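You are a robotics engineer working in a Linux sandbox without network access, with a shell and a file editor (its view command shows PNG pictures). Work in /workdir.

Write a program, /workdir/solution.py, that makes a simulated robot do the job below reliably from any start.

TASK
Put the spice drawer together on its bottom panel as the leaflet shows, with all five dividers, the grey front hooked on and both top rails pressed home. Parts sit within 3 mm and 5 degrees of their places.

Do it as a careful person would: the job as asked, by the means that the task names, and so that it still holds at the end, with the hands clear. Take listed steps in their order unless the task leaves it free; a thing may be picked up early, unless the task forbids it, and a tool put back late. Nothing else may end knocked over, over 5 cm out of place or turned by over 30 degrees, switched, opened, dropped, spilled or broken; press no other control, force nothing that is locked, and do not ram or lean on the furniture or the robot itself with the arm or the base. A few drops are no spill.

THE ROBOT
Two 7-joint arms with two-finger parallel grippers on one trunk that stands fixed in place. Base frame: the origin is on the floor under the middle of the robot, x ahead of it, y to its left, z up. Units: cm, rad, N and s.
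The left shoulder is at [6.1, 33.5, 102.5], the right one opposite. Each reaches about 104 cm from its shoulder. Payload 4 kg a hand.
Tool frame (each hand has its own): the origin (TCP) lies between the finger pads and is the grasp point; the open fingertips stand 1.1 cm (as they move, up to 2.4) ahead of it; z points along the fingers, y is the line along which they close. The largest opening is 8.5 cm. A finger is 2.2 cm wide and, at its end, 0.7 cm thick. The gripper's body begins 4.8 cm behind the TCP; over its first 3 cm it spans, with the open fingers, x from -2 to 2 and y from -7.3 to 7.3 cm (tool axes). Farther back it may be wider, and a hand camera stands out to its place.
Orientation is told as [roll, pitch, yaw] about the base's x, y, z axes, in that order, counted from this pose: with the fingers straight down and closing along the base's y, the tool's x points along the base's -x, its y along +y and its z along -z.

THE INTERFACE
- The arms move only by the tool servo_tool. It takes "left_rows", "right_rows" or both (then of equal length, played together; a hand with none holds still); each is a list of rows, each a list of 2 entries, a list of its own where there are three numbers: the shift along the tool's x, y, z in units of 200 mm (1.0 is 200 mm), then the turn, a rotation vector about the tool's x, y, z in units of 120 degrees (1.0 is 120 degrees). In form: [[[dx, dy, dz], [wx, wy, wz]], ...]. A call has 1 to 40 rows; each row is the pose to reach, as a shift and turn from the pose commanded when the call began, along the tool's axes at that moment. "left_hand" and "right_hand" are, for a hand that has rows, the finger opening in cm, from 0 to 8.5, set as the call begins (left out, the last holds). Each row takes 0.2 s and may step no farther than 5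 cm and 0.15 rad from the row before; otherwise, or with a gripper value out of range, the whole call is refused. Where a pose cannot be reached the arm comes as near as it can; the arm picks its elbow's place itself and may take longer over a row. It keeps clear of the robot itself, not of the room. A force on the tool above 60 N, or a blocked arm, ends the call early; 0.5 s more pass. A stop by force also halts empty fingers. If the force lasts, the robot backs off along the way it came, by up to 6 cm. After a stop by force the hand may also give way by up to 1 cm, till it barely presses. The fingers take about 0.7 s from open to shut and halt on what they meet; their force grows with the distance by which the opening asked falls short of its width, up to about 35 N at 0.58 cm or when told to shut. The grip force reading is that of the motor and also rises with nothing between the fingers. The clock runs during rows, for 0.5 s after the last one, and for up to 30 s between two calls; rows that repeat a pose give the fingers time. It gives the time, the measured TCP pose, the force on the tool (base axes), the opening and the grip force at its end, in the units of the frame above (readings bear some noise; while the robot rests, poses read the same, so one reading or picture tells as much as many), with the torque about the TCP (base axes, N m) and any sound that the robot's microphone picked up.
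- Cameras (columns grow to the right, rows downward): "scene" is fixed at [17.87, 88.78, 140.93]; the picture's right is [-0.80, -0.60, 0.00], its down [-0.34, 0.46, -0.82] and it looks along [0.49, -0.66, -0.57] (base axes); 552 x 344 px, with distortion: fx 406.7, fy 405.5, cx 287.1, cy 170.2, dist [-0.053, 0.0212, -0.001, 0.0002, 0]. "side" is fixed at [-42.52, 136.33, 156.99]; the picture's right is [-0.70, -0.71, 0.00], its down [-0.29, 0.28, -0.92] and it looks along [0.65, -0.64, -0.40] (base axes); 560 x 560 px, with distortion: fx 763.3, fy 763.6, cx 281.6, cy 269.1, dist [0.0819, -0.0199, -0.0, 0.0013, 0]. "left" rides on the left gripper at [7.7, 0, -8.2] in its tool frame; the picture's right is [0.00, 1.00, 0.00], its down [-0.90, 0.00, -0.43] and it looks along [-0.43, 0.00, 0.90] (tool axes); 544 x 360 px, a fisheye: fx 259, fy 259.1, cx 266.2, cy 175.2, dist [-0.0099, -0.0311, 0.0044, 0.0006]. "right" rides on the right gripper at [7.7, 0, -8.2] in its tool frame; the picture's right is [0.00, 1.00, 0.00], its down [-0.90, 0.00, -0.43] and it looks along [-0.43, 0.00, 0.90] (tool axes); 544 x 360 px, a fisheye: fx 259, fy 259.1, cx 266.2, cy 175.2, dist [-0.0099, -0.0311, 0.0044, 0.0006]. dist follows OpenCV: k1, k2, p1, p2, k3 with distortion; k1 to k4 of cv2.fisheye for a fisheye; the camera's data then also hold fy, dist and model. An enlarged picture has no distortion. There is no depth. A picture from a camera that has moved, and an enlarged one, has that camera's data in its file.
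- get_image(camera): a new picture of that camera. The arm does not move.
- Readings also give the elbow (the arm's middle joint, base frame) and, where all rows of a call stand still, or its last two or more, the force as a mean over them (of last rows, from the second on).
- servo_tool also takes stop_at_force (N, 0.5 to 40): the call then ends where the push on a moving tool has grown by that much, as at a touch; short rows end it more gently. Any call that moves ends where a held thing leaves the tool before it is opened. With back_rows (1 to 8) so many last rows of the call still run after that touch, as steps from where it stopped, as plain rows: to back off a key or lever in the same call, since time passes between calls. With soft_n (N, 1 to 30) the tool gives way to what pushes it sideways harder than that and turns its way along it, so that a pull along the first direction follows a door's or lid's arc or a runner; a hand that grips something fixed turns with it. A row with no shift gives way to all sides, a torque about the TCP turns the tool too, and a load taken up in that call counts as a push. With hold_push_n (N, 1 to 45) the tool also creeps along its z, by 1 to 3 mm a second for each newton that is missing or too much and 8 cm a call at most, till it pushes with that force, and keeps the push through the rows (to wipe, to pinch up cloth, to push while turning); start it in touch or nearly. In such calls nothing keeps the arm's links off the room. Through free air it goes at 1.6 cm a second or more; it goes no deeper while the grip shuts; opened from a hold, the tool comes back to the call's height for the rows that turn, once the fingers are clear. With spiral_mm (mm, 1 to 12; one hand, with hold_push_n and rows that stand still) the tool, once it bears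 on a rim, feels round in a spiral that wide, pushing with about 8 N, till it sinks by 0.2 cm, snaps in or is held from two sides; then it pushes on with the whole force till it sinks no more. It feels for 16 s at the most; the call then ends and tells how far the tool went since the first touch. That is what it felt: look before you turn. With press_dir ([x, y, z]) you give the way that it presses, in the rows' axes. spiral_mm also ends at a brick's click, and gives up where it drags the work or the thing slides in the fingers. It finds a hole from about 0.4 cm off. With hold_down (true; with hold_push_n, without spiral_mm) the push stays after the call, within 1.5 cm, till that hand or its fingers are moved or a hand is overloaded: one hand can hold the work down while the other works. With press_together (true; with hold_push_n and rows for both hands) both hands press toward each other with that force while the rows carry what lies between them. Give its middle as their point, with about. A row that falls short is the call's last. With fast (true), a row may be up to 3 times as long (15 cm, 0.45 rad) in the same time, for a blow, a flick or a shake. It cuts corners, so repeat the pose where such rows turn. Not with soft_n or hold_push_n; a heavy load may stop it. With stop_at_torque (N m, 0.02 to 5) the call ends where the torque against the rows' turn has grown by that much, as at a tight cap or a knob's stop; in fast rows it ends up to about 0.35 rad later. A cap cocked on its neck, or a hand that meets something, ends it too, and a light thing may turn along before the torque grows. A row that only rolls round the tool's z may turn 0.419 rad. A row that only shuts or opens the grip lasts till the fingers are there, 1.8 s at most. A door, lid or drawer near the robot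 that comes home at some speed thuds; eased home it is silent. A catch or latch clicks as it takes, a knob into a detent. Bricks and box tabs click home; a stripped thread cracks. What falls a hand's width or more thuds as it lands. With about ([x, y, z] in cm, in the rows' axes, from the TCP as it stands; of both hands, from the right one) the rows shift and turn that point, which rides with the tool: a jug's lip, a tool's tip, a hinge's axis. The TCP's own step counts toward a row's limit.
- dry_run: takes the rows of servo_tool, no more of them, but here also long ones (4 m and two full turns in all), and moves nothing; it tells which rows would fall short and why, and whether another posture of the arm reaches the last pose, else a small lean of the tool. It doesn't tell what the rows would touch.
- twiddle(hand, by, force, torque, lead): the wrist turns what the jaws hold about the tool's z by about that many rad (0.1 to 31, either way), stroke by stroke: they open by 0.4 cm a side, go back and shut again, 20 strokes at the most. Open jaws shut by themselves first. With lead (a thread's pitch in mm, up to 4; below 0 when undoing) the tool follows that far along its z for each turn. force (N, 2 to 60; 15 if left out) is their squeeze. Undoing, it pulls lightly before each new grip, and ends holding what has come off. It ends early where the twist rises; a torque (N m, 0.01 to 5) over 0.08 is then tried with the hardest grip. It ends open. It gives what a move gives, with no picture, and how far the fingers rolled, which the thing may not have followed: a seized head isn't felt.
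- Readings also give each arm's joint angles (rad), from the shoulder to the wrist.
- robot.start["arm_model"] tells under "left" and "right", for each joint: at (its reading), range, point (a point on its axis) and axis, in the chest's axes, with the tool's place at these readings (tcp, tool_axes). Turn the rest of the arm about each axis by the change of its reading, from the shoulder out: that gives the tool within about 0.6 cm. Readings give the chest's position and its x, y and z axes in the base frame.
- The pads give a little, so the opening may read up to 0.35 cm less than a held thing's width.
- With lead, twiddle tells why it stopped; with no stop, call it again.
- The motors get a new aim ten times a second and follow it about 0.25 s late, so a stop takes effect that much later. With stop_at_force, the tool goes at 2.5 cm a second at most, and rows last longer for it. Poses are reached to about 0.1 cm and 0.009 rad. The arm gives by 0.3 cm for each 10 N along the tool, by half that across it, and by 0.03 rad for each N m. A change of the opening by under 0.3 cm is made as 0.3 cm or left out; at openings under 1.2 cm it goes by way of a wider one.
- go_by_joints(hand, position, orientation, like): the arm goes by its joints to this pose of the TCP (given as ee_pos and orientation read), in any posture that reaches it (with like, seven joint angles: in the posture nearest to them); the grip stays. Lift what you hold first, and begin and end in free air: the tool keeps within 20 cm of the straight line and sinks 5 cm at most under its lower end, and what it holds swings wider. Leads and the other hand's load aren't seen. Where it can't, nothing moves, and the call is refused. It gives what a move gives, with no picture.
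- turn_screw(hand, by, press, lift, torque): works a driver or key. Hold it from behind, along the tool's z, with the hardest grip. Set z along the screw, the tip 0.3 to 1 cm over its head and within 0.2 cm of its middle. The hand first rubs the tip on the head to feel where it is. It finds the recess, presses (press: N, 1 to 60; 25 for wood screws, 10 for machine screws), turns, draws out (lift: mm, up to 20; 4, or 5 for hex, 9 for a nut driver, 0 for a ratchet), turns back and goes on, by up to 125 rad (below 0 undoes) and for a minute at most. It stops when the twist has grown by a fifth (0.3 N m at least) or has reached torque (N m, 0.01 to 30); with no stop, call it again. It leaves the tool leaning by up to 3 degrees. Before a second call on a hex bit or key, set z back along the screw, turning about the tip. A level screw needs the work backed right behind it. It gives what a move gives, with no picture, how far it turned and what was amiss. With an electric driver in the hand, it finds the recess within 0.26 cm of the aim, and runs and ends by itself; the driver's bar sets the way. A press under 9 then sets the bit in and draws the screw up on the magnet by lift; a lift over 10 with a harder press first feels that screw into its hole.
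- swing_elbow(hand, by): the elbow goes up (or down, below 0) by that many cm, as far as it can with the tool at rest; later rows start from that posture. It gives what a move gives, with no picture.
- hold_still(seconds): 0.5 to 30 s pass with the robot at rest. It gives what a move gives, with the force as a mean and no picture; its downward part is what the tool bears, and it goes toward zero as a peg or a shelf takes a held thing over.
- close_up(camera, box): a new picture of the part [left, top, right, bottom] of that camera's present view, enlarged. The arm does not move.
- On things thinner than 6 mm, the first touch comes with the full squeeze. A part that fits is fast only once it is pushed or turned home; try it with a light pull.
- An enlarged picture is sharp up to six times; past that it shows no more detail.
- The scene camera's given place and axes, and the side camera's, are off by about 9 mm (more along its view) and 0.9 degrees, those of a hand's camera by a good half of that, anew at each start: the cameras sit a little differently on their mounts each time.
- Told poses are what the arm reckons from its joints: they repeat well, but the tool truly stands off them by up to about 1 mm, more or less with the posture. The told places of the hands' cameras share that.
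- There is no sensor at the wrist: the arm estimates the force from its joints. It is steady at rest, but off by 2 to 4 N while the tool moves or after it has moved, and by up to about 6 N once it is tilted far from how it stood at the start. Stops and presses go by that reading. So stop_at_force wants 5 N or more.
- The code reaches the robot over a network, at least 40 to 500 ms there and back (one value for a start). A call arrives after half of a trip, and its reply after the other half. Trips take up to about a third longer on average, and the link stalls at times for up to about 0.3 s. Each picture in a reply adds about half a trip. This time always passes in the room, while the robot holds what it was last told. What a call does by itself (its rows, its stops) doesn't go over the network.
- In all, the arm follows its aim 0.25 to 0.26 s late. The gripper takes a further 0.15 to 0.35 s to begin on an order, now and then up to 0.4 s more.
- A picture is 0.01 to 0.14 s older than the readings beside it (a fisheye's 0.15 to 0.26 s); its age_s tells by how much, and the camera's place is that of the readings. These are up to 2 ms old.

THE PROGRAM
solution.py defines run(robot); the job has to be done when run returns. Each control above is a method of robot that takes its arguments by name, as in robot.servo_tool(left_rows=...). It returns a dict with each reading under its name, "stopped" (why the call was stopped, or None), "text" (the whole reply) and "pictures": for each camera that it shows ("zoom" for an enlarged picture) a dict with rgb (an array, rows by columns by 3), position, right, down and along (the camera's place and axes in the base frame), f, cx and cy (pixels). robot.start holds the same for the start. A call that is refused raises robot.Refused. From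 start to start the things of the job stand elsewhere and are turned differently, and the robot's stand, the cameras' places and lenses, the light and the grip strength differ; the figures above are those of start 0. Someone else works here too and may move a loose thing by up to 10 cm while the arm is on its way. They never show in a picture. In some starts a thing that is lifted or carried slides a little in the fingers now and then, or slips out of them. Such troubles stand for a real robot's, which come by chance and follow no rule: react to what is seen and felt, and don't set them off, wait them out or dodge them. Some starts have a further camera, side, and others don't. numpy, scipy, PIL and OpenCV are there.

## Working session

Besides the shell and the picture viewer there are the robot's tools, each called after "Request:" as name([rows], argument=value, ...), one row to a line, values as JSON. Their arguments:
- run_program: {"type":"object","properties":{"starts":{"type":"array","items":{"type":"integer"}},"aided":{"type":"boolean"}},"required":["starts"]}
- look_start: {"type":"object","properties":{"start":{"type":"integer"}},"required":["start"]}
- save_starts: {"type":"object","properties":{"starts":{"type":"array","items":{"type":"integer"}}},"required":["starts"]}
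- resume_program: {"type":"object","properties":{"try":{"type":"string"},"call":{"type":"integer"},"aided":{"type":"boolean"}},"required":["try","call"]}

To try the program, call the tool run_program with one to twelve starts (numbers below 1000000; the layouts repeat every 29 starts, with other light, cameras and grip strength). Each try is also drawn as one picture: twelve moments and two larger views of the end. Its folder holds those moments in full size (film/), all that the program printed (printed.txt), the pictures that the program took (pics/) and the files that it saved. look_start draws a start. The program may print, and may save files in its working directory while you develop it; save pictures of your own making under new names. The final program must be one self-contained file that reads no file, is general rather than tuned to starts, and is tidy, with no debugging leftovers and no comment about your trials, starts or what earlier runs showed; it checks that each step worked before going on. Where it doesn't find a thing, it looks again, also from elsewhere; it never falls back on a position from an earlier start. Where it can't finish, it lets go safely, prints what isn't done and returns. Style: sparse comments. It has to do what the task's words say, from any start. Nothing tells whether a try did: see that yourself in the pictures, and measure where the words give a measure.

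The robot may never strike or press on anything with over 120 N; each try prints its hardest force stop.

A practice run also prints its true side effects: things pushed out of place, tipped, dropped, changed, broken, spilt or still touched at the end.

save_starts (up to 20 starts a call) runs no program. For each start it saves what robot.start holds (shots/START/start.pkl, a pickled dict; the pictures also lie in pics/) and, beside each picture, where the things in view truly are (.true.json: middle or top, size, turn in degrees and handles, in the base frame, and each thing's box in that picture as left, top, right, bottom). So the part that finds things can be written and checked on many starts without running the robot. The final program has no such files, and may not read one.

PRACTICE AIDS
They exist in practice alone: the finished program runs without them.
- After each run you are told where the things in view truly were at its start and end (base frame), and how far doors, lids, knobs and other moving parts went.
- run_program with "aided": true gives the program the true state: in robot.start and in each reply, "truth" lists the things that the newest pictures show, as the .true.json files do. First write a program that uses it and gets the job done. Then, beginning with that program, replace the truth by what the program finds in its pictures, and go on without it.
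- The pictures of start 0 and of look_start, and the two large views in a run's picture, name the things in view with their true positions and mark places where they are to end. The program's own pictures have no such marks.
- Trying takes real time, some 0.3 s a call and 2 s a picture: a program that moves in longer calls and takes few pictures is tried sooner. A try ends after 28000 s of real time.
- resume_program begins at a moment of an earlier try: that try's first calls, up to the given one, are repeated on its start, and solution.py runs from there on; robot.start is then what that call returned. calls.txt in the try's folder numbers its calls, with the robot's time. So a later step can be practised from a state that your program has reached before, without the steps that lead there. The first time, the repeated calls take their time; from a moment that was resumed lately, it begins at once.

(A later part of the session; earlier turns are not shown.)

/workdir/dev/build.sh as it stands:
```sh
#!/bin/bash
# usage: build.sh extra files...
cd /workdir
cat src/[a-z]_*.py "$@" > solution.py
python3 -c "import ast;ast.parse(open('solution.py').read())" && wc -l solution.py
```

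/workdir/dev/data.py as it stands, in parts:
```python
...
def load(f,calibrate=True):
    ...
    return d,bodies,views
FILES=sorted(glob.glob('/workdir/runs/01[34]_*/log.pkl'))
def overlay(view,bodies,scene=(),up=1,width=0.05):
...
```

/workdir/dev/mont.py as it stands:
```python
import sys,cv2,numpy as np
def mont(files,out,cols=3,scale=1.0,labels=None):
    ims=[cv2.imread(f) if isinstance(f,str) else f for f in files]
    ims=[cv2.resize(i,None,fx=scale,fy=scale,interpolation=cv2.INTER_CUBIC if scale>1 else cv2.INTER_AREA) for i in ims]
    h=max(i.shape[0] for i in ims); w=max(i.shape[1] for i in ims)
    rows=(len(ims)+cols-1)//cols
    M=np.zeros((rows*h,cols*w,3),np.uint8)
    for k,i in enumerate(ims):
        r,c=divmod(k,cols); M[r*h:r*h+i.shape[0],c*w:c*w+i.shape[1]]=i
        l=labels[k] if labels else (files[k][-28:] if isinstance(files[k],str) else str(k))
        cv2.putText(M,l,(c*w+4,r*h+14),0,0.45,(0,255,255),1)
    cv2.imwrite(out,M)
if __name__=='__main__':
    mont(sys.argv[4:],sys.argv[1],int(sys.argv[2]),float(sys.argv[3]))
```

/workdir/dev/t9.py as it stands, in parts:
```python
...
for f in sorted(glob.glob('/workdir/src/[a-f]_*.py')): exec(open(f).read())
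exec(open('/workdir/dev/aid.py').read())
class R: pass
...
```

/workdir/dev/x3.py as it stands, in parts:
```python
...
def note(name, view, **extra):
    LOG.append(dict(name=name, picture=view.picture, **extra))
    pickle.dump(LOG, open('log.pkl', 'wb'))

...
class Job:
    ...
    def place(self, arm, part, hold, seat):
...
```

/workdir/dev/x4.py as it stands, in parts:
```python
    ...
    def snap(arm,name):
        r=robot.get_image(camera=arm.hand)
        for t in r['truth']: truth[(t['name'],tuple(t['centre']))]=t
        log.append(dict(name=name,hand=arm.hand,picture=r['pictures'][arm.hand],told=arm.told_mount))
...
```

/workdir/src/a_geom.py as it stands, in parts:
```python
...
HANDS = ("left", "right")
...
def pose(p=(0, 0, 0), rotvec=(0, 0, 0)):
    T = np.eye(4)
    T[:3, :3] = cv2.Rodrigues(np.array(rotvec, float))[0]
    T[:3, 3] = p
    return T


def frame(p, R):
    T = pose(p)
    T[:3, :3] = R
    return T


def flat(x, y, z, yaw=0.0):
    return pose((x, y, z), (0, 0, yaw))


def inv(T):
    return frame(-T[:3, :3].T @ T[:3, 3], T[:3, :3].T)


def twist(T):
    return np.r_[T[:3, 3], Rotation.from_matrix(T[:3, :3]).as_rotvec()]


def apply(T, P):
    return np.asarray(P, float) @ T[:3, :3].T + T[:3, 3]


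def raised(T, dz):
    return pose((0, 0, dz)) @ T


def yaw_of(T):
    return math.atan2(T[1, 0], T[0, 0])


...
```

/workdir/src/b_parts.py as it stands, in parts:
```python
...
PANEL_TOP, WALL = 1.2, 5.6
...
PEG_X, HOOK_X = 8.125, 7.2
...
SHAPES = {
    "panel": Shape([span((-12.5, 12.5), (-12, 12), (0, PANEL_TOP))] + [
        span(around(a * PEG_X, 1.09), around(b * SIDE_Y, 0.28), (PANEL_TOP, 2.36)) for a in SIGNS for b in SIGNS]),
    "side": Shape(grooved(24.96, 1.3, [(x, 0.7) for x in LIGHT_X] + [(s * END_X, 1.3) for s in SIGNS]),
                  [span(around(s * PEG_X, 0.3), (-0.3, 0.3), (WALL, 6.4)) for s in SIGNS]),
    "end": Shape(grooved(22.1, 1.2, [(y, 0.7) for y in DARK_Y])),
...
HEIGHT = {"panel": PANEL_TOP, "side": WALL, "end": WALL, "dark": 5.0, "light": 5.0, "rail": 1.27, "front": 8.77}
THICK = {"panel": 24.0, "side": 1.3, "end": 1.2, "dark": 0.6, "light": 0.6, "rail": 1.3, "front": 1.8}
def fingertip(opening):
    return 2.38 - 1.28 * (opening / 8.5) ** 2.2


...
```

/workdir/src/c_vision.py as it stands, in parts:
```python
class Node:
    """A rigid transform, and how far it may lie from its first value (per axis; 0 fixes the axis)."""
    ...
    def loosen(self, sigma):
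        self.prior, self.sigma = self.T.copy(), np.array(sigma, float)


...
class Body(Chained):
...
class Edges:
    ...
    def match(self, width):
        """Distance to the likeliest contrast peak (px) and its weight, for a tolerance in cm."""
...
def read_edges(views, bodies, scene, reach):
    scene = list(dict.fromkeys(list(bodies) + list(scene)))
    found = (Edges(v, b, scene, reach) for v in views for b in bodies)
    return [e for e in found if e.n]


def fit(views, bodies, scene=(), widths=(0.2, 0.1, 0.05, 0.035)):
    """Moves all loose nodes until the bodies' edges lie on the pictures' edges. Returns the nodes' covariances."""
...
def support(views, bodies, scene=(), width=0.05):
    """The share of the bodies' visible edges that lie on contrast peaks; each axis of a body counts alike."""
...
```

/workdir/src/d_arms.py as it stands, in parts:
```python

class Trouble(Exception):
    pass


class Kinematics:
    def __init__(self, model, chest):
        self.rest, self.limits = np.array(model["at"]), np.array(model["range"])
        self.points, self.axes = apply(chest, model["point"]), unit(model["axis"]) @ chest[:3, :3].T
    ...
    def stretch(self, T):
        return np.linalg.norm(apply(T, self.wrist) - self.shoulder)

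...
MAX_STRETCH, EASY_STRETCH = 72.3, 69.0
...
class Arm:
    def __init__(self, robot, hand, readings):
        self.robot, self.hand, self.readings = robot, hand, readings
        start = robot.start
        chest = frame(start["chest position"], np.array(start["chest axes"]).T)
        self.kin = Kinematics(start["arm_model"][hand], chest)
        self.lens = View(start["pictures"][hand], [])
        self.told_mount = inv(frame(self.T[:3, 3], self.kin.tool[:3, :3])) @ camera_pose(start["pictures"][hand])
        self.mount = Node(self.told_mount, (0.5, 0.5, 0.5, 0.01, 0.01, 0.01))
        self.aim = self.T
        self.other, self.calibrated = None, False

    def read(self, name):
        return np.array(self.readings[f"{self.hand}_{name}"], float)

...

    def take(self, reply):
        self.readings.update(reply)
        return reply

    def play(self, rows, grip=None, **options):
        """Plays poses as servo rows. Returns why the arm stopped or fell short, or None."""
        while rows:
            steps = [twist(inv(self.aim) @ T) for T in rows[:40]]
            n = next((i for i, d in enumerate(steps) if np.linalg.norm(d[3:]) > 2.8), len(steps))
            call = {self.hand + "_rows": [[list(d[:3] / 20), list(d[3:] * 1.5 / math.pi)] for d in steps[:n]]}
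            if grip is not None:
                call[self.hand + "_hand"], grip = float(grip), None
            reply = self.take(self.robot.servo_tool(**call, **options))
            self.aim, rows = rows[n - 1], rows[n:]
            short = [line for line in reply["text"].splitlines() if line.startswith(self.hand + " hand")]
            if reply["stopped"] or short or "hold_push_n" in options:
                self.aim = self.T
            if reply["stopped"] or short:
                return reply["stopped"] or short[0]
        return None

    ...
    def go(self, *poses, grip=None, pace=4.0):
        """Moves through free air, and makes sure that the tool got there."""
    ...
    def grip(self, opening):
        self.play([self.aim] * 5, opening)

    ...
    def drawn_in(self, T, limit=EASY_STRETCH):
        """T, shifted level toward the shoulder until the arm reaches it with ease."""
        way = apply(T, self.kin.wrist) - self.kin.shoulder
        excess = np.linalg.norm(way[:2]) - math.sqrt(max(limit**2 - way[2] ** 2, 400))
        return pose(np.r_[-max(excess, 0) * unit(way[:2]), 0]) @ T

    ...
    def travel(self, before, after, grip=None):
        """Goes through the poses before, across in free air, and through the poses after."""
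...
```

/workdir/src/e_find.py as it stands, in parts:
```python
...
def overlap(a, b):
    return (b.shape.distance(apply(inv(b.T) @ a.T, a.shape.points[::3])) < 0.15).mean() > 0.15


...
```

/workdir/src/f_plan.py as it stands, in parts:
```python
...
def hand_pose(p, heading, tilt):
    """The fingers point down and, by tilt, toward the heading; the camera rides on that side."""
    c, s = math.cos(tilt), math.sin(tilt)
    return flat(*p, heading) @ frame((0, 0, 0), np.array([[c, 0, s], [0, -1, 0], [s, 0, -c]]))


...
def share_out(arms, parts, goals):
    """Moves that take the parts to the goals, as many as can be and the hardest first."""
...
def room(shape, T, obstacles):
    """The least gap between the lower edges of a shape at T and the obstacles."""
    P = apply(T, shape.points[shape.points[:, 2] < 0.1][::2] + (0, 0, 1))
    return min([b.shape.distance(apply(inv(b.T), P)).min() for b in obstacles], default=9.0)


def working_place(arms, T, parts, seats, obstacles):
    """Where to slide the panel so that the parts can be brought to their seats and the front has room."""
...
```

```bash
cd /workdir; python3 - <<'E'
s=open('/workdir/src/d_arms.py').read()
s=s.replace('''class Trouble(Exception):
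    pass
''','''class Trouble(Exception):
    pass


class Slipped(Trouble):
    pass
''')
s=s.replace('''        self.other, self.calibrated = None, False
''','''        self.other, self.calibrated, self.load, self.snaps = None, False, None, 0
''')
s=s.replace('''    def take(self, reply):
        self.readings.update(reply)
        return reply
''','''    def note(self, reply):
        self.readings.update(reply)
        self.snaps += any(line.startswith("heard") and "snap" in line for line in reply["text"].splitlines())
        if self.load and self.opening < THICK[self.load.kind] - 0.35:
            self.aim = self.T
            raise Slipped(f"the {self.load.kind} slipped out of the {self.hand} hand")
        return reply
''')
s=s.replace("self.take(","self.note(")
open('/workdir/src/d_arms.py','w').write(s)
E
cat > src/g_job.py <<'E'


BENCH = 74.0
# Where to look first for each kind, counted sideways from the panel.
FIRST_LOOK = {"side": 28, "end": 28, "dark": -25, "light": -25, "front": 48, "rail": -38}
# Shifts tried after a part has landed on a rim: along it, and across it at the end that was caught.
NUDGES = [(0, 0), (0, 0), (0, 0.08), (0, -0.08), (0.1, 0), (-0.1, 0), (0, 0.15), (0, -0.15), (0.2, 0), (-0.2, 0)]


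class DrawerMoved(Trouble):
    pass


class Job:
    def __init__(self, robot):
        readings = dict(robot.start)
        self.arms = [Arm(robot, hand, readings) for hand in HANDS]
        self.arms[0].other, self.arms[1].other = self.arms[::-1]
        self.base = Node(flat(65, 20, BENCH))
        self.panel = Body(SHAPES["panel"], [self.base], "panel")
        self.loose, self.placed, self.racks = [], [], []
        self.free = {kind: list(seats) for kind, seats in SEATS.items()}
        self.centre = self.base.T[:2, 3]
        self.random = np.random.default_rng(0)

    @property
    def bench(self):
        return self.base.T[2, 3]

    @property
    def drawer(self):
        return [self.panel] + self.placed

    @property
    def scene(self):
        return self.drawer + self.loose

    def left_to_fit(self, kind):
        return COUNT[kind] - sum(b.kind == kind for b in self.placed)

    def unfound(self, kind):
        return self.left_to_fit(kind) - sum(b.kind == kind for b in self.loose)

    def fly(self, arm, *poses, grip=None):
        """Goes to the poses by way of a level at which the hand and its load clear all parts."""
        level = self.bench + 15
        if arm.load:
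            level = max(level, self.bench + 10.5 - arm.load.chain[1].T[:3, 3] @ poses[0][2, :3])
        up, over = (arm.drawn_in(raised(T, max(level - T[2, 3], 0)), 72) for T in (arm.aim, poses[0]))
        arm.travel([up], [over, *poses], grip)

    def park(self, arm):
        T = hand_pose((40, 45 * np.sign(arm.kin.shoulder[1]), self.bench + 32), 0, 0.3)
        if np.linalg.norm(arm.T[:3, 3] - T[:3, 3]) > 3:
            self.fly(arm, T)

    def use(self, arm):
        self.park(arm.other)
        if not arm.calibrated:
            self.calibrate(arm)

    # Finding things

    def spots(self, first):
        """Points of the bench to look at: the given one, then others by their distance from it."""
        x, y = self.centre
        grid = [(x + dx, y + dy) for dx in (-8, 8, 22) for dy in range(-52, 70, 15) if y + dy > -42]
        return [tuple(first)] + sorted(grid, key=lambda p: np.hypot(1.5 * (p[0] - first[0]), p[1] - first[1]))

    def view_of(self, spot, arm=None):
        T = hand_pose((min(spot[0] - 8, self.centre[0] + 16), max(spot[1], -38), self.bench + 26), 0, 0.5)
        if arm is None:
            left, right = self.arms
            arm = left if left.kin.stretch(T) < max(EASY_STRETCH + 4, right.kin.stretch(T)) else right
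            self.use(arm)
        self.fly(arm, arm.drawn_in(T), grip=8.5)
        return arm.look()

    def find_drawer(self):
        arm, before = self.arms[0], self.base.T
        self.park(arm.other)
        for spot in self.spots(before[:2, 3])[:12]:
            view = self.view_of(spot, arm)
            if self.placed:
                found = [b.T @ inv(seat) for _, b in standing([view], "side", self.bench + PANEL_TOP, [], 5)
                         for seat in SEATS["side"]]
            else:
                found = [b.T @ flat(0, 0, 0, turn) for _, b in standing([view], "panel", self.bench, [], 3)[:1]
                         for turn in (0, math.pi)]
            for T in sorted(found, key=lambda T: abs(yaw_of(inv(before) @ T))):
                self.base.T = T
                if self.locate([view]) > 0.85:
                    return
            self.base.T = before
        raise Trouble("the bottom panel was not found")

    def locate(self, views, wide=True):
        """Fits the drawer, its parts and a held one to the views. Returns how well the drawer fits."""
        self.base.loosen((0.5, 0.5, 0.05, 0.001, 0.001, 0.03))
        bodies = self.drawer + [arm.load for arm in self.arms if arm.load]
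        fit(views, bodies, self.scene, widths=(0.4, 0.2, 0.1, 0.05, 0.035) if wide else (0.1, 0.05, 0.035))
        self.base.T = flat(*self.base.T[:3, 3], yaw_of(self.base.T))
        return support(views, self.drawer, bodies + self.loose)

    def calibrate(self, arm):
        """Finds how the hand's camera sits on its mount, from views of the drawer from several sides."""
        for _ in range(3):
            views, centre = [], self.base.T[:3, 3]
            way = math.atan2(*(centre - arm.kin.shoulder)[1::-1])
            for heading, tilt, back in ((0, 0.45, 3), (1.2, 0.6, 5), (-1.2, 0.6, 5), (0, 0.8, 10)):
                T = flat(*centre, way + heading) @ hand_pose((-back, 0, 15 + 5 * bool(self.placed)), 0, tilt)
                if arm.kin.stretch(T) > EASY_STRETCH + 6:
                    T = flat(*centre, way + heading / 3) @ hand_pose((-back, 0, 22), 0, tilt + 0.25)
                self.fly(arm, arm.drawn_in(T), grip=8.5)
                views.append(arm.look(sigma=(0.02, 0.02, 0.02, 0.0005, 0.0005, 0.0005)))
            before = self.base.T
            self.base.loosen((0.1, 0.1, 0.05, 0, 0, 0.01) if arm.other.calibrated else (1, 1, 1, 0, 0, 0.03))
            fit(views, self.drawer, self.scene, widths=(0.8, 0.4, 0.2, 0.1, 0.05, 0.035))
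            if min(support([view], self.drawer, self.scene) for view in views) > 0.8:
                arm.mount.loosen((0,) * 6)
                arm.calibrated = True
                return
            arm.mount.T, self.base.T = arm.told_mount, before
            self.park(arm)
            self.find_drawer()
            self.park(arm.other)
        raise Trouble(f"the {arm.hand} camera could not be calibrated")

    def search(self, kinds, first=None):
        """Looks over the bench until all loose parts of these kinds are known."""
        spots = self.spots(self.centre + (2, FIRST_LOOK[kinds[0]]) if first is None else first)
        seen = []
        while any(self.unfound(kind) for kind in kinds):
            if not spots or len(seen) > 24:
                raise Trouble(f"a {' or '.join(k for k in kinds if self.unfound(k))} was not found")
            seen.append(spots.pop(0))
            view = self.view_of(seen[-1])
            floor = self.bench + RACK_FLOOR * (kinds[0] in RACKED)
            found = [f for kind in kinds if self.unfound(kind)
                     for f in standing([view], kind, floor, self.scene, COUNT[kind] + 3)]
            doubtful = []
            for score, body in sorted(found, key=lambda f: -f[0]):
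                if not self.unfound(body.kind) or score < 0.6 or any(overlap(body, b) for b in self.scene):
                    continue
                off_centre = min(np.linalg.norm(body.T[:2, 3] - spot) for spot in seen) > 5
                if score > (0.9 if off_centre else 0.84):
                    self.loose.append(body)
                    if body.kind in RACKED:
                        self.racks.append(Body(RACK, [Node(raised(body.T, -RACK_FLOOR))]))
                elif off_centre:
                    doubtful.append(body)
            spots[:0] = [tuple(b.T[:2, 3]) for b in doubtful if self.unfound(b.kind)][:1]

    def confirm(self, part, view):
        """Refines a loose part's place from close by. Returns whether it still stands as it was found."""
        node, scores = part.chain[0], []
        start = node.T
        for turn in (math.pi, 0) if part.kind in ("side", "end") else (0,):
            node.T = start @ flat(0, 0, 0, turn)
            node.loosen((0.5, 0.5, 0, 0, 0, 0.03))
            fit([view], [part], self.scene, widths=(0.3, 0.15, 0.07, 0.035))
            scores.append(support([view], [part], self.scene))
        return scores[-1] > 0.8 and scores[-1] == max(scores)

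    # Moving things

    def make_room(self):
        """Slides the panel with the fingertips to where the arms reach all round it."""
        arm = self.arms[0]
        obstacles = self.racks + [b for b in self.loose if b.kind not in RACKED]
        goal = working_place(self.arms, self.base.T, self.loose, self.free, obstacles)[:2, 3]
        for _ in range(3):
            shift = np.r_[goal - self.base.T[:2, 3], 0]
            if np.linalg.norm(shift) < 0.7:
                return
            self.use(arm)
            top = PANEL_TOP + HEIGHT["dark"] * (self.left_to_fit("dark") < 2) + fingertip(6.5)
            presses = [self.base.T @ hand_pose((0, 0, top), heading, 0) for heading in (0, math.pi)]
            T = max(presses, key=lambda T: T[:2, 0] @ (T[:2, 3] - arm.kin.shoulder[:2]))
            T = arm.drawn_in(T, 70)
            self.fly(arm, raised(T, 1), grip=6.5)
            arm.move(raised(T, -0.8), pace=0.3, stop_at_force=6)
            arm.move(arm.aim, pose(1.05 * shift) @ arm.aim, pace=0.5, hold_push_n=12 + 6 * bool(self.placed))
            arm.go(raised(arm.aim, 3))
            self.base.T = pose(shift) @ self.base.T
            self.find_drawer()

    def plan(self, kind):
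        for _ in range(2):
            seats = [seat for seat in self.free[kind]
                     if kind != "front" or room(SHAPES[kind], self.base.T @ seat, self.racks) > 0.4]
            parts = [b for b in self.loose if b.kind == kind]
            plan = share_out(self.arms, parts, [self.base.T @ seat for seat in seats])
            if plan:
                return plan[0]
            self.make_room()
        raise Trouble(f"no arm can bring the {kind} to its place")

    def take(self, arm, part, G):
        """Grips a loose part and lifts it off. Returns whether that worked."""
        self.fly(arm, arm.drawn_in(raised(part.T @ G, 9), 71), grip=THICK[part.kind] + 1.8)
        if not self.confirm(part, arm.look()):
            return False
        arm.go(raised(part.T @ G, 3.5))
        if not arm.move(part.T @ G, stop_at_force=8, pace=0.5):
            arm.grip(0)
            view, node = arm.look(), part.chain[0]
            node.loosen((0.2, 0.2, 0.03, 0.005, 0.003, 0.02))
            fit([view], [part], self.scene)
            if abs(arm.opening - THICK[part.kind]) < 0.2 and support([view], [part], self.scene) > 0.75:
                self.loose.remove(part)
                part.home, part.grasp = node.T, arm.T
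                part.chain = [view.chain[0], Node(inv(view.chain[0].T) @ node.T)]
                part.chain[1].loosen((0.05, 0.05, 0.05, 0.001, 0.004, 0.004))
                arm.load = part
                arm.go(raised(arm.aim, 2.5), pace=0.8)
                return True
            arm.grip(THICK[part.kind] + 1.8)
        arm.go(raised(arm.aim, 4))
        return False

    def release(self, arm):
        part, arm.load = arm.load, None
        arm.play([arm.T] * 2)
        arm.grip(THICK[part.kind] + 1.4)
        arm.go(raised(arm.aim, 3.5), pace=2)

    def put_back(self, arm):
        part = arm.load
        arm.go(raised(arm.aim, 1.5))
        self.fly(arm, raised(part.grasp, 3))
        arm.go(raised(part.grasp, 2))
        arm.move(raised(part.grasp, -0.1), pace=0.3, stop_at_force=6)
        part.chain = [Node(part.home)]
        self.loose.append(part)
        self.release(arm)

    # Fitting parts

    def target(self, kind, seat):
        """The seat, shifted with the walls that guide the part."""
        walls = [b for b in self.placed if b.kind == GUIDE[kind]]
        if not walls:
            return self.base.T @ seat
        tips = []
        for tip in apply(seat, [(-11, 0, 0), (11, 0, 0)]):
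            wall = min(walls, key=lambda b: abs(apply(inv(b.seat), tip)[1]))
            tips.append(apply(wall.chain[1].T @ inv(wall.seat), tip))
        way = tips[1] - tips[0]
        return self.base.T @ flat(*np.mean(tips, 0)[:2], seat[2, 3], math.atan2(way[1], way[0]))

    def sight(self, arm, zoom=False, wide=False):
        """Measures the held part against the drawer, in one picture."""
        part, views = arm.load, [arm.look()]
        part.chain[0] = views[0].chain[0]
        if zoom:
            s, x = np.sign((inv(part.T) @ arm.T)[0, 0]), part.shape.hi[0]
            end = itertools.product((s * (x - 5), s * (x + 1.5)), (-2, 2), (-1, HEIGHT[part.kind]))
            views.append(arm.look(apply(part.T, list(end))))
            views[1].chain[0] = part.chain[0]
        before = self.base.T
        if self.locate(views, wide) < 0.75:
            self.base.T = before
            raise DrawerMoved("the drawer is not where it was")
        return support(views, [part], self.scene)

    def settle(self, arm, goal):
        """Brings the held part to the goal. The joints stick a little, so each try comes in afresh."""
        hold = arm.load.chain[1].T
        aim = goal @ inv(hold)
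        for k in range(10):
            miss = twist(inv(goal) @ arm.T @ hold)
            if abs(miss[5]) < 0.0015 + 0.0002 * k and np.abs(miss[3:5]).max() < 0.006:
                break
            arm.play([raised(aim, 0.8) @ pose((0, 0, 0), self.random.normal(0, 0.02, 3)), aim, aim])
        for k in range(12):
            miss = twist(inv(goal) @ arm.T @ hold)
            if np.abs(miss[:2]).max() < 0.02 + 0.002 * k and abs(miss[2]) < 0.08:
                break
            aim = frame(goal[:3, 3] - (arm.T @ hold)[:3, 3] + arm.T[:3, 3], arm.aim[:3, :3])
            away = np.r_[self.random.normal(0, 0.3, 2), self.random.uniform(0.5, 1)]
            arm.play([pose(away) @ aim, aim, aim])

    def heights(self, arm, seat):
        """How far the two ends of the held part are above their seats."""
        part = arm.load
        return apply(inv(self.base.T @ seat) @ arm.T @ part.chain[1].T, [(-11, 0, 0), (11, 0, 0)])[:, 2]

    def enter(self, arm, seat):
        """Lowers the held part a little way into its grooves or onto its pegs."""
        kind, hold, caught = arm.load.kind, arm.load.chain[1], 0
        entry = ENTRY[kind]
        # The front comes down with its foot swung out, clear of the panel's edge.
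        lean = pose((0, 0, 5.2)) @ pose(rotvec=(-0.025 * (kind == "front"), 0, 0)) @ pose((0, 0, -5.2))
        for along, across in NUDGES:
            arm.go(raised(self.target(kind, seat), entry + 0.3) @ lean @ inv(hold.T), pace=1.5)
            self.sight(arm, zoom=True)
            nudge = flat(along, across / (1 + abs(caught)), 0, across * caught / 22)
            self.settle(arm, raised(self.target(kind, seat), entry + 0.3) @ nudge @ lean)
            top = arm.aim
            arm.play([raised(top, -depth) for depth in (0.2, 0.4, 0.55, 0.7, 0.7, 0.7)])
            self.sight(arm)
            heights = self.heights(arm, seat)
            if heights.max() < entry - 0.2:
                return
            caught = np.sign(heights[1] - heights[0]) * (np.ptp(heights) > 0.15)
            arm.go(raised(top, 0.3))
        raise Trouble(f"the {kind} does not go in")

    def sink(self, arm, seat):
        """Lowers the held part until it sits, working it past what it catches on."""
        line = arm.aim
        for along, across in NUDGES:
            side_step = apply(frame((0, 0, 0), arm.load.T[:3, :3]), (along, across, 0))
            aim = frame(np.r_[line[:2, 3] + side_step[:2], arm.aim[2, 3]], line[:3, :3])
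            arm.move(aim, raised(aim, -self.heights(arm, seat).mean() - 0.2), pace=0.25, stop_at_force=7)
            if self.heights(arm, seat).max() < 0.2:
                return
            arm.go(raised(arm.T, 0.4))
        raise Trouble(f"the {arm.load.kind} sticks above its seat")

    def push(self, arm, force):
        arm.play([arm.aim] * 10, hold_push_n=force, press_dir=(-arm.aim[2, :3]).tolist())

    def press_home(self, arm, rail, snaps):
        """Presses a rail with the shut fingertips until it snaps."""
        lean = arm.aim[:3, :3]
        corners = apply(frame((0, 0, 0), lean), [(x, 0, fingertip(0)) for x in (-1.1, 1.1)])
        tip = corners[corners[:, 2].argmin()]
        for x in (0, -PEG_X / 2, PEG_X / 2, -PEG_X, PEG_X, 0):
            T = frame(apply(rail.T, (x, 0, HEIGHT["rail"])) - tip, lean)
            if arm.snaps > snaps or arm.kin.stretch(raised(T, 2)) > MAX_STRETCH:
                continue
            arm.go(raised(T, 2))
            arm.grip(0)
            arm.move(raised(T, -0.5), pace=0.3, stop_at_force=6)
            for force in (25, 45):
                if arm.snaps == snaps:
                    self.push(arm, force)
            arm.go(raised(T, 2))
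        if arm.snaps == snaps:
            print("A rail was pressed hard all along, but gave no snap.")

    def fit_part(self, arm, seat):
        part = arm.load
        kind, hold, snaps = part.kind, part.chain[1], arm.snaps
        over = raised(self.target(kind, seat), max(ENTRY[kind] + 2, 7.6 * (kind == "front")))
        over = over @ pose((0, -0.7 * (kind == "front"), 0)) @ inv(hold.T)
        midway = pose((min(self.base.T[0, 3] - over[0, 3], 0), 0, 0)) @ over
        self.fly(arm, raised(midway, self.bench + 10.5 - (over @ hold.T)[2, 3]), arm.drawn_in(raised(over, 3), 72),
                 arm.drawn_in(over, 72))
        self.sight(arm, wide=True)
        if kind == "front":
            arm.go(raised(self.target(kind, seat), ENTRY[kind] + 0.5) @ pose((0, -0.6, 0)) @ inv(hold.T), pace=1.5)
        self.enter(arm, seat)
        self.sink(arm, seat)
        for force in {"rail": (12, 20, 28), "front": ()}.get(kind, (8,)):
            if arm.snaps == snaps:
                self.push(arm, force)
        part.seat = min(self.free[kind], key=lambda s: np.linalg.norm(s[:2, 3] - seat[:2, 3]))
        part.chain = [self.base, Node(inv(self.base.T) @ self.target(kind, part.seat))]
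        self.free[kind] = [s for s in self.free[kind] if s is not part.seat and kind != "front"]
        self.placed.append(part)
        self.release(arm)
        if kind == "rail":
            self.press_home(arm, part, snaps)

    def check(self, arm, part):
        """Looks at a part that was just fitted. Returns whether it sits in its place."""
        node = part.chain[1]
        arm.go(arm.drawn_in(raised(arm.aim, 6), 71))
        node.loosen((0.15, 0.15, 0.15, 0.02, 0.01, 0.01))
        views = [arm.look()]
        self.locate(views)
        miss = twist(inv(part.seat) @ node.T)
        sits = support(views, [part], self.scene) > 0.75 and np.abs(miss[:3]).max() < 0.3
        node.prior, node.sigma = part.seat, np.array((0.05, 0.05, 0, 0.02 * (part.kind == "front"), 0, 0.003))
        node.T = part.seat @ flat(miss[0], miss[1], 0, miss[5])
        return sits

    def fit_next(self, kind):
        """One try at fitting a part of this kind."""
        self.search((kind,))
        move = self.plan(kind)
        arm, part, seat = move.arm, move.part, inv(self.base.T) @ move.goal
        self.use(arm)
        if not self.take(arm, part, move.grasp):
            self.loose.remove(part)
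            self.search((kind,), part.T[:2, 3])
            return
        try:
            self.fit_part(arm, seat)
        except DrawerMoved:
            self.put_back(arm)
            self.find_drawer()
            self.make_room()
            return
        if not self.check(arm, part):
            print(f"A {kind} seems not to sit in its place.")

    def assemble(self):
        self.find_drawer()
        self.calibrate(self.arms[0])
        self.centre = self.base.T[:2, 3]
        for kinds in (("dark", "light"), ("side", "end"), ("front",)):
            self.search(kinds)
        self.make_room()
        for kind in SEATS:
            for _ in range(COUNT[kind] + 6):
                if self.left_to_fit(kind):
                    self.fit_next(kind)
            if self.left_to_fit(kind):
                raise Trouble(f"the {kind} could not be fitted")

    def withdraw(self):
        for arm in self.arms:
            if arm.load:
                self.put_back(arm)
            self.park(arm)


def run(robot):
    job = Job(robot)
    try:
        job.assemble()
        print("The drawer is assembled.")
    except Trouble as trouble:
        todo = ", ".join(f"{job.left_to_fit(kind)} {kind}" for kind in SEATS if job.left_to_fit(kind))
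        print(f"Not done: {trouble}. Still to fit: {todo}.")
    job.withdraw()
E
cat > dev/dbg.py <<'E'


# ---------------- development only ----------------
import pickle, time, traceback, os, sys
np.set_printoptions(precision=3, suppress=True, linewidth=220, legacy='1.25')
_KIND = {'drawer bottom': 'panel', 'drawer side': 'side', 'drawer end': 'end', 'dark divider': 'dark', 'light divider': 'light', 'walnut top rail': 'rail', 'grey shaker front': 'front'}
_OUT = [sys.stdout]
def log(*a):
    print(*a, file=_OUT[0], flush=True)

def _pack(reply):
    r = dict(reply)
    r['pictures'] = {k: {**p, 'rgb': cv2.imencode('.png', np.asarray(p['rgb'], np.uint8), [cv2.IMWRITE_PNG_COMPRESSION, 1])[1]} for k, p in (reply.get('pictures') or {}).items()}
    return r

def _unpack(r):
    r = dict(r)
    r['pictures'] = {k: {**p, 'rgb': cv2.imdecode(p['rgb'], 1)} for k, p in r['pictures'].items()}
    return r

def read_log(path):
    out = []
    with open(path, 'rb') as f:
        while True:
            try: out.append(pickle.load(f))
            except (EOFError, pickle.UnpicklingError): return out

class EndOfLog(BaseException):
    pass

class Recorder:
    def __init__(self, robot, replay=None, upto=10**9, record=True):
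        self.robot, self.n = robot, 0
        self.Refused = robot.Refused if robot else type('Refused', (Exception,), {})
        self.past = read_log(replay)[:upto + 1] if replay else []
        self.start = _unpack(self.past[0][2]) if replay else robot.start
        self.file = open('log.pkl', 'wb') if record else None
        self.truth = []
        self.write('start', {}, self.start)
    def write(self, name, args, reply):
        if self.file:
            pickle.dump((name, args, _pack(reply) if isinstance(reply, dict) else reply), self.file); self.file.flush()
        if isinstance(reply, dict):
            self.t = reply.get('t', getattr(self, 't', 0))
            if reply.get('truth') and reply.get('pictures'): self.truth = reply['truth']
            heard = [l for l in reply['text'].splitlines() if l.startswith('heard') or l.startswith(('left hand', 'right hand'))]
            if heard or (reply['stopped'] and 'as much as was asked' not in reply['stopped']):
                log(f"    !! call {self.n} {name}: {reply['stopped']} {heard}")
    def __getattr__(self, name):
        def call(**args):
            self.n += 1
            if self.n < len(self.past):
                was, _, reply = self.past[self.n]
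                if was != name: raise EndOfLog(f'replay diverged at {self.n}: {was} vs {name}')
                reply = _unpack(reply) if isinstance(reply, dict) else reply
            elif self.robot is None:
                raise EndOfLog('end of log')
            else:
                try: reply = getattr(self.robot, name)(**args)
                except self.Refused as e: reply = str(e)
            self.write(name, args, reply)
            if isinstance(reply, str):
                log('    !! refused', name, reply); raise self.Refused(reply)
            return reply
        return call

def _desc(a):
    if isinstance(a, Arm): return a.hand
    if isinstance(a, Body): return f"{a.kind}@{a.T[:3, 3].round(2)}/{math.degrees(yaw_of(a.T)):.1f}"
    if isinstance(a, Move): return f"{a.arm.hand} {_desc(a.part)} -> {_desc(a.goal)} cost {a.cost:.1f} G {a.grasp[:3, 3].round(1)} tilt {math.acos(-a.grasp[2, 2]):.2f}"
    if isinstance(a, np.ndarray) and a.shape == (4, 4): return f"{a[:3, 3].round(2)}/{math.degrees(yaw_of(a)):.1f}"
    if isinstance(a, (list, tuple)): return '(' + ','.join(_desc(x) for x in a) + ')'
    if isinstance(a, View): return 'view'
    if isinstance(a, float): return f'{a:.3f}'
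    return str(a)

def _trace(cls, name, extra=None, before=False):
    f = getattr(cls, name, None)
    if f is None: return
    def g(self, *a, **k):
        R = self.arms[0].robot
        n0 = R.n
        head = f"{name}({', '.join(_desc(x) for x in a)})"
        if before: log(f"[{R.n} t={R.t:.0f}] {head} ...")
        try:
            r = f(self, *a, **k)
        except Trouble as e:
            log(f"  [{n0}-{R.n}] {head} RAISED {type(e).__name__}: {e}"); raise
        if not before or r is not None or extra:
            log(f"  [{n0}-{R.n}] {head} -> {_desc(r)} {extra(self, *a) if extra else ''}")
        return r
    setattr(cls, name, g)

def _true(job, kinds=None, near=None):
    out = []
    for t in job.arms[0].robot.truth:
        k = _KIND.get(t['name'])
        if k and (kinds is None or k in kinds) and (near is None or np.hypot(*(np.array(t['centre'][:2]) - near[:2])) < 2.5):
            out.append(f"{k}{t['centre']}/{t['yaw']:.0f}/t{t['tilt']}/z{t['foot_top_z']}")
    return ' '.join(out)

MM = np.array([10, 10, 10, 1000, 1000, 1000])
def _hold(job, arm, *a):
    p = arm.load
    return f"hold {(twist(inv(p.chain[1].prior) @ p.chain[1].T) * MM).round(1)} base {(twist(inv(job.base.prior) @ job.base.T) * MM).round(1)} true {_true(job, [p.kind], p.T[:3, 3])}"
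def _state(job, arm, *a):
    return f"F {arm.read('ft_force')} M {arm.read('torque')} w {arm.opening}"

_trace(Job, 'fit_next', before=True)
_trace(Job, 'make_room', before=True)
_trace(Job, 'put_back', before=True)
_trace(Job, 'find_drawer', lambda j: f"{_desc(j.panel)} true {_true(j, ['panel'])}")
_trace(Job, 'calibrate', lambda j, a: f"{twist(inv(a.told_mount) @ a.mount.T)} {_desc(j.panel)}")
_trace(Job, 'view_of')
_trace(Job, 'plan')
_trace(Job, 'confirm', lambda j, p, v: f"{_desc(p)} {support([v], [p], j.scene):.2f} true {_true(j, [p.kind], p.T[:3, 3])}")
_trace(Job, 'take', _state)
_trace(Job, 'sight', _hold)
_trace(Job, 'settle', lambda j, a, g: (twist(inv(g) @ a.T @ a.load.chain[1].T) * MM).round(1))
_trace(Job, 'heights', lambda j, a, s: f"miss {(twist(inv(j.target(a.load.kind, s)) @ a.T @ a.load.chain[1].T) * MM).round(1)} " + _state(j, a))
_trace(Job, 'push', _state)
_trace(Job, 'check', lambda j, a, p: f"{(twist(inv(p.seat) @ p.chain[1].T) * MM).round(1)} true {_true(j, [p.kind], p.T[:3, 3])} {_true(j, ['panel'])}")
_search = Job.search
def _logged_search(self, kinds, *a):
    had = list(self.loose)
    try: _search(self, kinds, *a)
    finally:
        if had != self.loose: log('  found', _desc([b for b in self.loose if b not in had]))
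Job.search = _logged_search
_standing = standing
def standing(views, kind, *a):
    r = _standing(views, kind, *a)
    log('      cand', kind, ' '.join(f"{s:.2f}@{b.T[0,3]:.0f},{b.T[1,3]:.0f}/{math.degrees(yaw_of(b.T)):.0f}" for s, b in r[:6]))
    return r

_run = run
RESUME = None
def run(robot):
    _OUT[0] = open('trace.txt', 'w')
    R = Recorder(robot, *(RESUME or ()))
    try: _run(R)
    except Exception: log(traceback.format_exc()); print(traceback.format_exc()[-600:])
    print('calls', R.n, 't', R.t)
E
cat > dev/replay.py <<'E'
# usage: replay.py run_folder [upto] ; replays the log offline with the present sources
import glob,sys
for f in sorted(glob.glob('/workdir/src/[a-z]_*.py'))+['/workdir/dev/dbg.py']: exec(compile(open(f).read(),f,'exec'))
sys.path.insert(0,'/workdir/dev')
from mont import mont
def overlay(view,bodies,scene=(),up=1,width=0.05):
    im=cv2.resize(view.rgb[:,:,::-1].astype(np.uint8),None,fx=up,fy=up,interpolation=cv2.INTER_CUBIC)
    for e in read_edges([view],bodies,scene,0.25):
        m,w=e.match(width)
        for uv,n,ww in zip(e.uv,e.normal,w):
            t=np.array([n[1],-n[0]])*2.0/up
            a=((uv-t+0.5)*up-0.5)*16; b=((uv+t+0.5)*up-0.5)*16
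            cv2.line(im,tuple(map(int,a)),tuple(map(int,b)),(0,255,0) if ww>0.2 else (0,0,255),1,cv2.LINE_AA,4)
    return im
VIEWS={}
_look=Arm.look
def look(self,*a,**k):
    v=_look(self,*a,**k); VIEWS[self.robot.n]=v
    for n in sorted(VIEWS)[:-12]: del VIEWS[n]
    return v
Arm.look=look
def replay(folder,upto=10**9,quiet=False):
    if quiet: _OUT[0]=open('/dev/null','w')
    R=Recorder(None,folder+'/log.pkl',upto,record=False)
    job=Job(R)
    try: job.assemble()
    except (EndOfLog,Trouble) as e: print('ended:',repr(e))
    _OUT[0]=sys.stdout
    return job
if __name__=='__main__' and len(sys.argv)>1 and sys.argv[0].endswith('replay.py'):
    job=replay(sys.argv[1],*[int(a) for a in sys.argv[2:3]])
E
cat > dev/pics.py <<'E'
# usage: pics.py run_folder cols scale call numbers...  -> view/m.png
import sys,pickle,cv2
sys.path.insert(0,'/workdir/dev')
from mont import mont
L=[]
with open(sys.argv[1]+'/log.pkl','rb') as f:
    while True:
        try: L.append(pickle.load(f))
        except Exception: break
want=[]
for a in sys.argv[4:]:
    lo,_,hi=a.partition('-'); want+=range(int(lo),min(int(hi or lo),len(L)-1)+1)
ims,labels=[],[]
for n in want:
    r=L[n][2]
    if isinstance(r,dict):
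        for k,p in r['pictures'].items():
            ims.append(cv2.imdecode(p['rgb'],1)[:,:,::-1].copy()); labels.append(f'{n} {k}')
mont(ims,'/workdir/view/m.png',int(sys.argv[2]),float(sys.argv[3]),labels); print(labels)
E
dev/build.sh dev/dbg.py
```

```text
1396 solution.py
```

```bash
cd /workdir; python3 - <<'E'
import pickle,sys
src=open('solution.py').read()
exec(src)
print('ok')
E
python3 -m pyflakes solution.py 2>/dev/null | head
```

```text
ok
```

Request:
run_program(starts=[58,61,68,71], aided=true)

```text
start 58: the program ran to its end; ended at 745 s after 407 calls; force stops 0; side effects: none; picture: runs/015_start58/film.png
truly, at the start (base frame, cm): drawer bottom middle [71.1, 12.6, 75.2], turned -91.0 degrees; drawer side middle [74.6, 47.0, 78.0], turned -93.0 degrees; drawer end middle [74.4, 42.7, 77.6], turned 87.0 degrees; dark divider middle [73.5, -8.3, 77.3], turned -89.0 degrees; drawer side middle [74.3, 38.3, 78.0], turned 87.0 degrees; drawer end middle [74.1, 34.0, 77.6], turned -93.0 degrees; dark divider middle [73.6, -15.7, 77.3], turned -89.0 degrees; light divider middle [73.5, -4.6, 77.3], turned -89.0 degrees; light divider middle [73.5, -12.0, 77.3], turned -89.0 degrees; light divider middle [73.6, -19.4, 77.3], turned -89.0 degrees; grey shaker front middle [74.2, 61.1, 78.4], turned -100.0 degrees; walnut top rail middle [77.9, -24.5, 74.6], turned -92.0 degrees; walnut top rail middle [78.9, -29.7, 74.6], turned -92.0 degrees
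truly, at the end (base frame, cm): drawer bottom middle [64.9, 12.3, 75.2], turned -91.0 degrees; drawer side middle [65.0, 23.7, 78.4], turned -91.0 degrees; drawer end middle [54.0, 12.4, 78.0], turned -1.0 degrees; dark divider middle [65.0, 15.9, 77.7], turned -90.0 degrees; drawer side middle [64.8, 1.0, 78.4], turned 89.0 degrees; drawer end middle [75.8, 12.2, 78.0], turned 179.0 degrees; dark divider middle [64.9, 8.7, 77.7], turned -90.0 degrees; light divider middle [59.5, 12.4, 77.7], turned 179.0 degrees; light divider middle [64.9, 12.3, 77.7], turned 179.0 degrees; light divider middle [70.3, 12.3, 77.7], turned 179.0 degrees; grey shaker front middle [51.6, 12.5, 78.5], turned -1.0 degrees; walnut top rail middle [64.8, 1.0, 81.5], turned -91.0 degrees; walnut top rail middle [65.0, 23.7, 81.5], turned -90.0 degrees
The drawer is assembled.
calls 407 t 744.5

start 61: the program ran to its end; ended at 715 s after 403 calls; force stops 0; side effects: none; picture: runs/015_start61/film.png
truly, at the start (base frame, cm): drawer bottom middle [66.7, 29.0, 75.2], turned 176.0 degrees; drawer side middle [71.2, 59.5, 78.0], turned -87.0 degrees; drawer end middle [71.4, 55.1, 77.6], turned 93.0 degrees; dark divider middle [71.8, 4.2, 77.3], turned -94.0 degrees; drawer side middle [71.6, 50.8, 78.0], turned 93.0 degrees; drawer end middle [71.8, 46.4, 77.6], turned -87.0 degrees; dark divider middle [71.2, -3.2, 77.3], turned -94.0 degrees; light divider middle [72.1, 7.9, 77.3], turned -94.0 degrees; light divider middle [71.5, 0.5, 77.3], turned -94.0 degrees; light divider middle [70.9, -6.9, 77.3], turned -94.0 degrees; grey shaker front middle [82.2, 74.0, 78.4], turned -73.0 degrees; walnut top rail middle [77.6, -14.4, 74.6], turned -94.0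 degrees; walnut top rail middle [73.5, -19.9, 74.6], turned -85.0 degrees; divider rack middle [71.5, 0.5, 75.1], turned -94.0 degrees; board rack middle [71.5, 53.0, 75.1], turned -87.0 degrees
truly, at the end (base frame, cm): drawer bottom middle [64.3, 28.1, 75.2], turned 176.0 degrees; drawer side middle [75.6, 27.3, 78.4], turned 176.0 degrees; drawer end middle [63.5, 17.3, 78.0], turned 86.0 degrees; dark divider middle [67.9, 27.9, 77.7], turned 176.0 degrees; drawer side middle [53.0, 29.0, 78.4], turned -4.0 degrees; drawer end middle [65.1, 39.0, 78.0], turned -94.0 degrees; dark divider middle [60.7, 28.4, 77.7], turned 176.0 degrees; light divider middle [64.3, 28.1, 77.7], turned -94.0 degrees; light divider middle [63.9, 22.8, 77.7], turned -94.0 degrees; light divider middle [64.7, 33.5, 77.7], turned -94.0 degrees; grey shaker front middle [65.4, 41.5, 78.5], turned -94.0 degrees; walnut top rail middle [75.6, 27.3, 81.5], turned 176.0 degrees; walnut top rail middle [53.0, 29.0, 81.5], turned -4.0 degrees; maple clamping caul middle [70.2, -58.3, 90.4], turned 89.0 degrees; maple clamping caul middle [77.1, -58.7, 90.4], turned 89.0 degrees
A light seems not to sit in its place.
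The drawer is assembled.
calls 403 t 714.5

start 68: the program ran to its end; ended at 705 s after 425 calls; force stops 0; side effects: none; picture: runs/015_start68/film.png
truly, at the start (base frame, cm): drawer bottom middle [68.0, 14.1, 75.2], turned -8.0 degrees; drawer side middle [71.3, 46.3, 78.0], turned -92.0 degrees; drawer end middle [71.2, 41.9, 77.6], turned 88.0 degrees; dark divider middle [65.7, -7.2, 77.3], turned -89.0 degrees; drawer side middle [71.0, 37.6, 78.0], turned 88.0 degrees; drawer end middle [70.8, 33.2, 77.6], turned -92.0 degrees; dark divider middle [65.9, -14.6, 77.3], turned -89.0 degrees; light divider middle [65.7, -3.5, 77.3], turned -89.0 degrees; light divider middle [65.8, -10.9, 77.3], turned -89.0 degrees; light divider middle [65.9, -18.3, 77.3], turned -89.0 degrees; grey shaker front middle [75.7, 61.2, 78.4], turned -68.0 degrees; walnut top rail middle [70.5, -27.2, 74.6], turned -78.0 degrees; walnut top rail middle [72.3, -33.6, 74.6], turned 90.0 degrees; divider rack middle [65.8, -10.9, 75.1], turned -89.0 degrees
truly, at the end (base frame, cm): drawer bottom middle [62.7, 13.9, 75.2], turned -8.0 degrees; drawer side middle [74.0, 12.3, 78.4], turned 172.0 degrees; drawer end middle [61.2, 3.0, 78.0], turned 82.0 degrees; dark divider middle [59.2, 14.3, 77.7], turned 172.0 degrees; drawer side middle [51.5, 15.4, 78.4], turned -8.0 degrees; drawer end middle [64.2, 24.7, 78.0], turned -98.0 degrees; dark divider middle [66.3, 13.3, 77.7], turned 172.0 degrees; light divider middle [63.5, 19.2, 77.7], turned -98.0 degrees; light divider middle [62.0, 8.5, 77.7], turned -98.0 degrees; light divider middle [62.7, 13.8, 77.7], turned -98.0 degrees; grey shaker front middle [64.6, 27.1, 78.5], turned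 -98.0 degrees; walnut top rail middle [74.0, 12.3, 81.5], turned -8.0 degrees; walnut top rail middle [51.5, 15.4, 81.5], turned 172.0 degrees; maple clamping caul middle [70.2, -68.3, 90.4], turned 89.0 degrees; board rack middle [71.1, 39.6, 75.1], turned -92.0 degrees
The drawer is assembled.
calls 425 t 705.3

start 71: the program ran to its end; ended at 676 s after 390 calls; force stops 0; side effects: none; picture: runs/015_start71/film.png
truly, at the start (base frame, cm): drawer bottom middle [72.0, 19.4, 75.2], turned 0.0 degrees; drawer side middle [65.6, 51.4, 78.0], turned -88.0 degrees; drawer end middle [65.8, 47.1, 77.6], turned 92.0 degrees; dark divider middle [72.6, -2.4, 77.3], turned -90.0 degrees; drawer side middle [65.9, 42.8, 78.0], turned 92.0 degrees; drawer end middle [66.1, 38.4, 77.6], turned -88.0 degrees; dark divider middle [72.7, -9.8, 77.3], turned -90.0 degrees; light divider middle [72.6, 1.3, 77.3], turned -90.0 degrees; light divider middle [72.6, -6.1, 77.3], turned -90.0 degrees; light divider middle [72.7, -13.5, 77.3], turned -90.0 degrees; grey shaker front middle [64.2, 64.0, 78.4], turned 113.0 degrees; walnut top rail middle [70.9, -18.1, 74.6], turned -88.0 degrees; walnut top rail middle [72.2, -26.5, 74.6], turned 77.0 degrees; divider rack middle [72.6, -6.1, 75.1], turned -90.0 degrees; board rack middle [65.8, 44.9, 75.1], turned -88.0 degrees
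truly, at the end (base frame, cm): drawer bottom middle [65.4, 19.3, 75.2], turned 1.0 degrees; drawer side middle [76.8, 19.4, 78.4], turned -179.0 degrees; drawer end middle [65.5, 8.4, 78.0], turned 91.0 degrees; dark divider middle [61.8, 19.3, 77.7], turned -179.0 degrees; drawer side middle [54.0, 19.2, 78.4], turned 1.0 degrees; drawer end middle [65.3, 30.2, 78.0], turned -89.0 degrees; dark divider middle [69.0, 19.4, 77.7], turned -179.0 degrees; light divider middle [65.3, 24.7, 77.7], turned -89.0 degrees; light divider middle [65.4, 13.9, 77.7], turned -89.0 degrees; light divider middle [65.4, 19.3, 77.7], turned -89.0 degrees; grey shaker front middle [65.6, 6.0, 78.5], turned 91.0 degrees; walnut top rail middle [76.9, 19.4, 81.5], turned -179.0 degrees; walnut top rail middle [72.3, -26.5, 74.6], turned 77.0 degrees; maple clamping caul middle [70.2, -63.3, 90.4], turned 89.0 degrees; board rack middle [65.8, 44.9, 75.1], turned -88.0 degrees; maple clamping caul middle [77.1, -63.7, 90.4], turned 89.0 degrees
Not done: the left arm found no way (it found no way there; nothing moved). Still to fit: 1 rail.
calls 390 t 675.7
```

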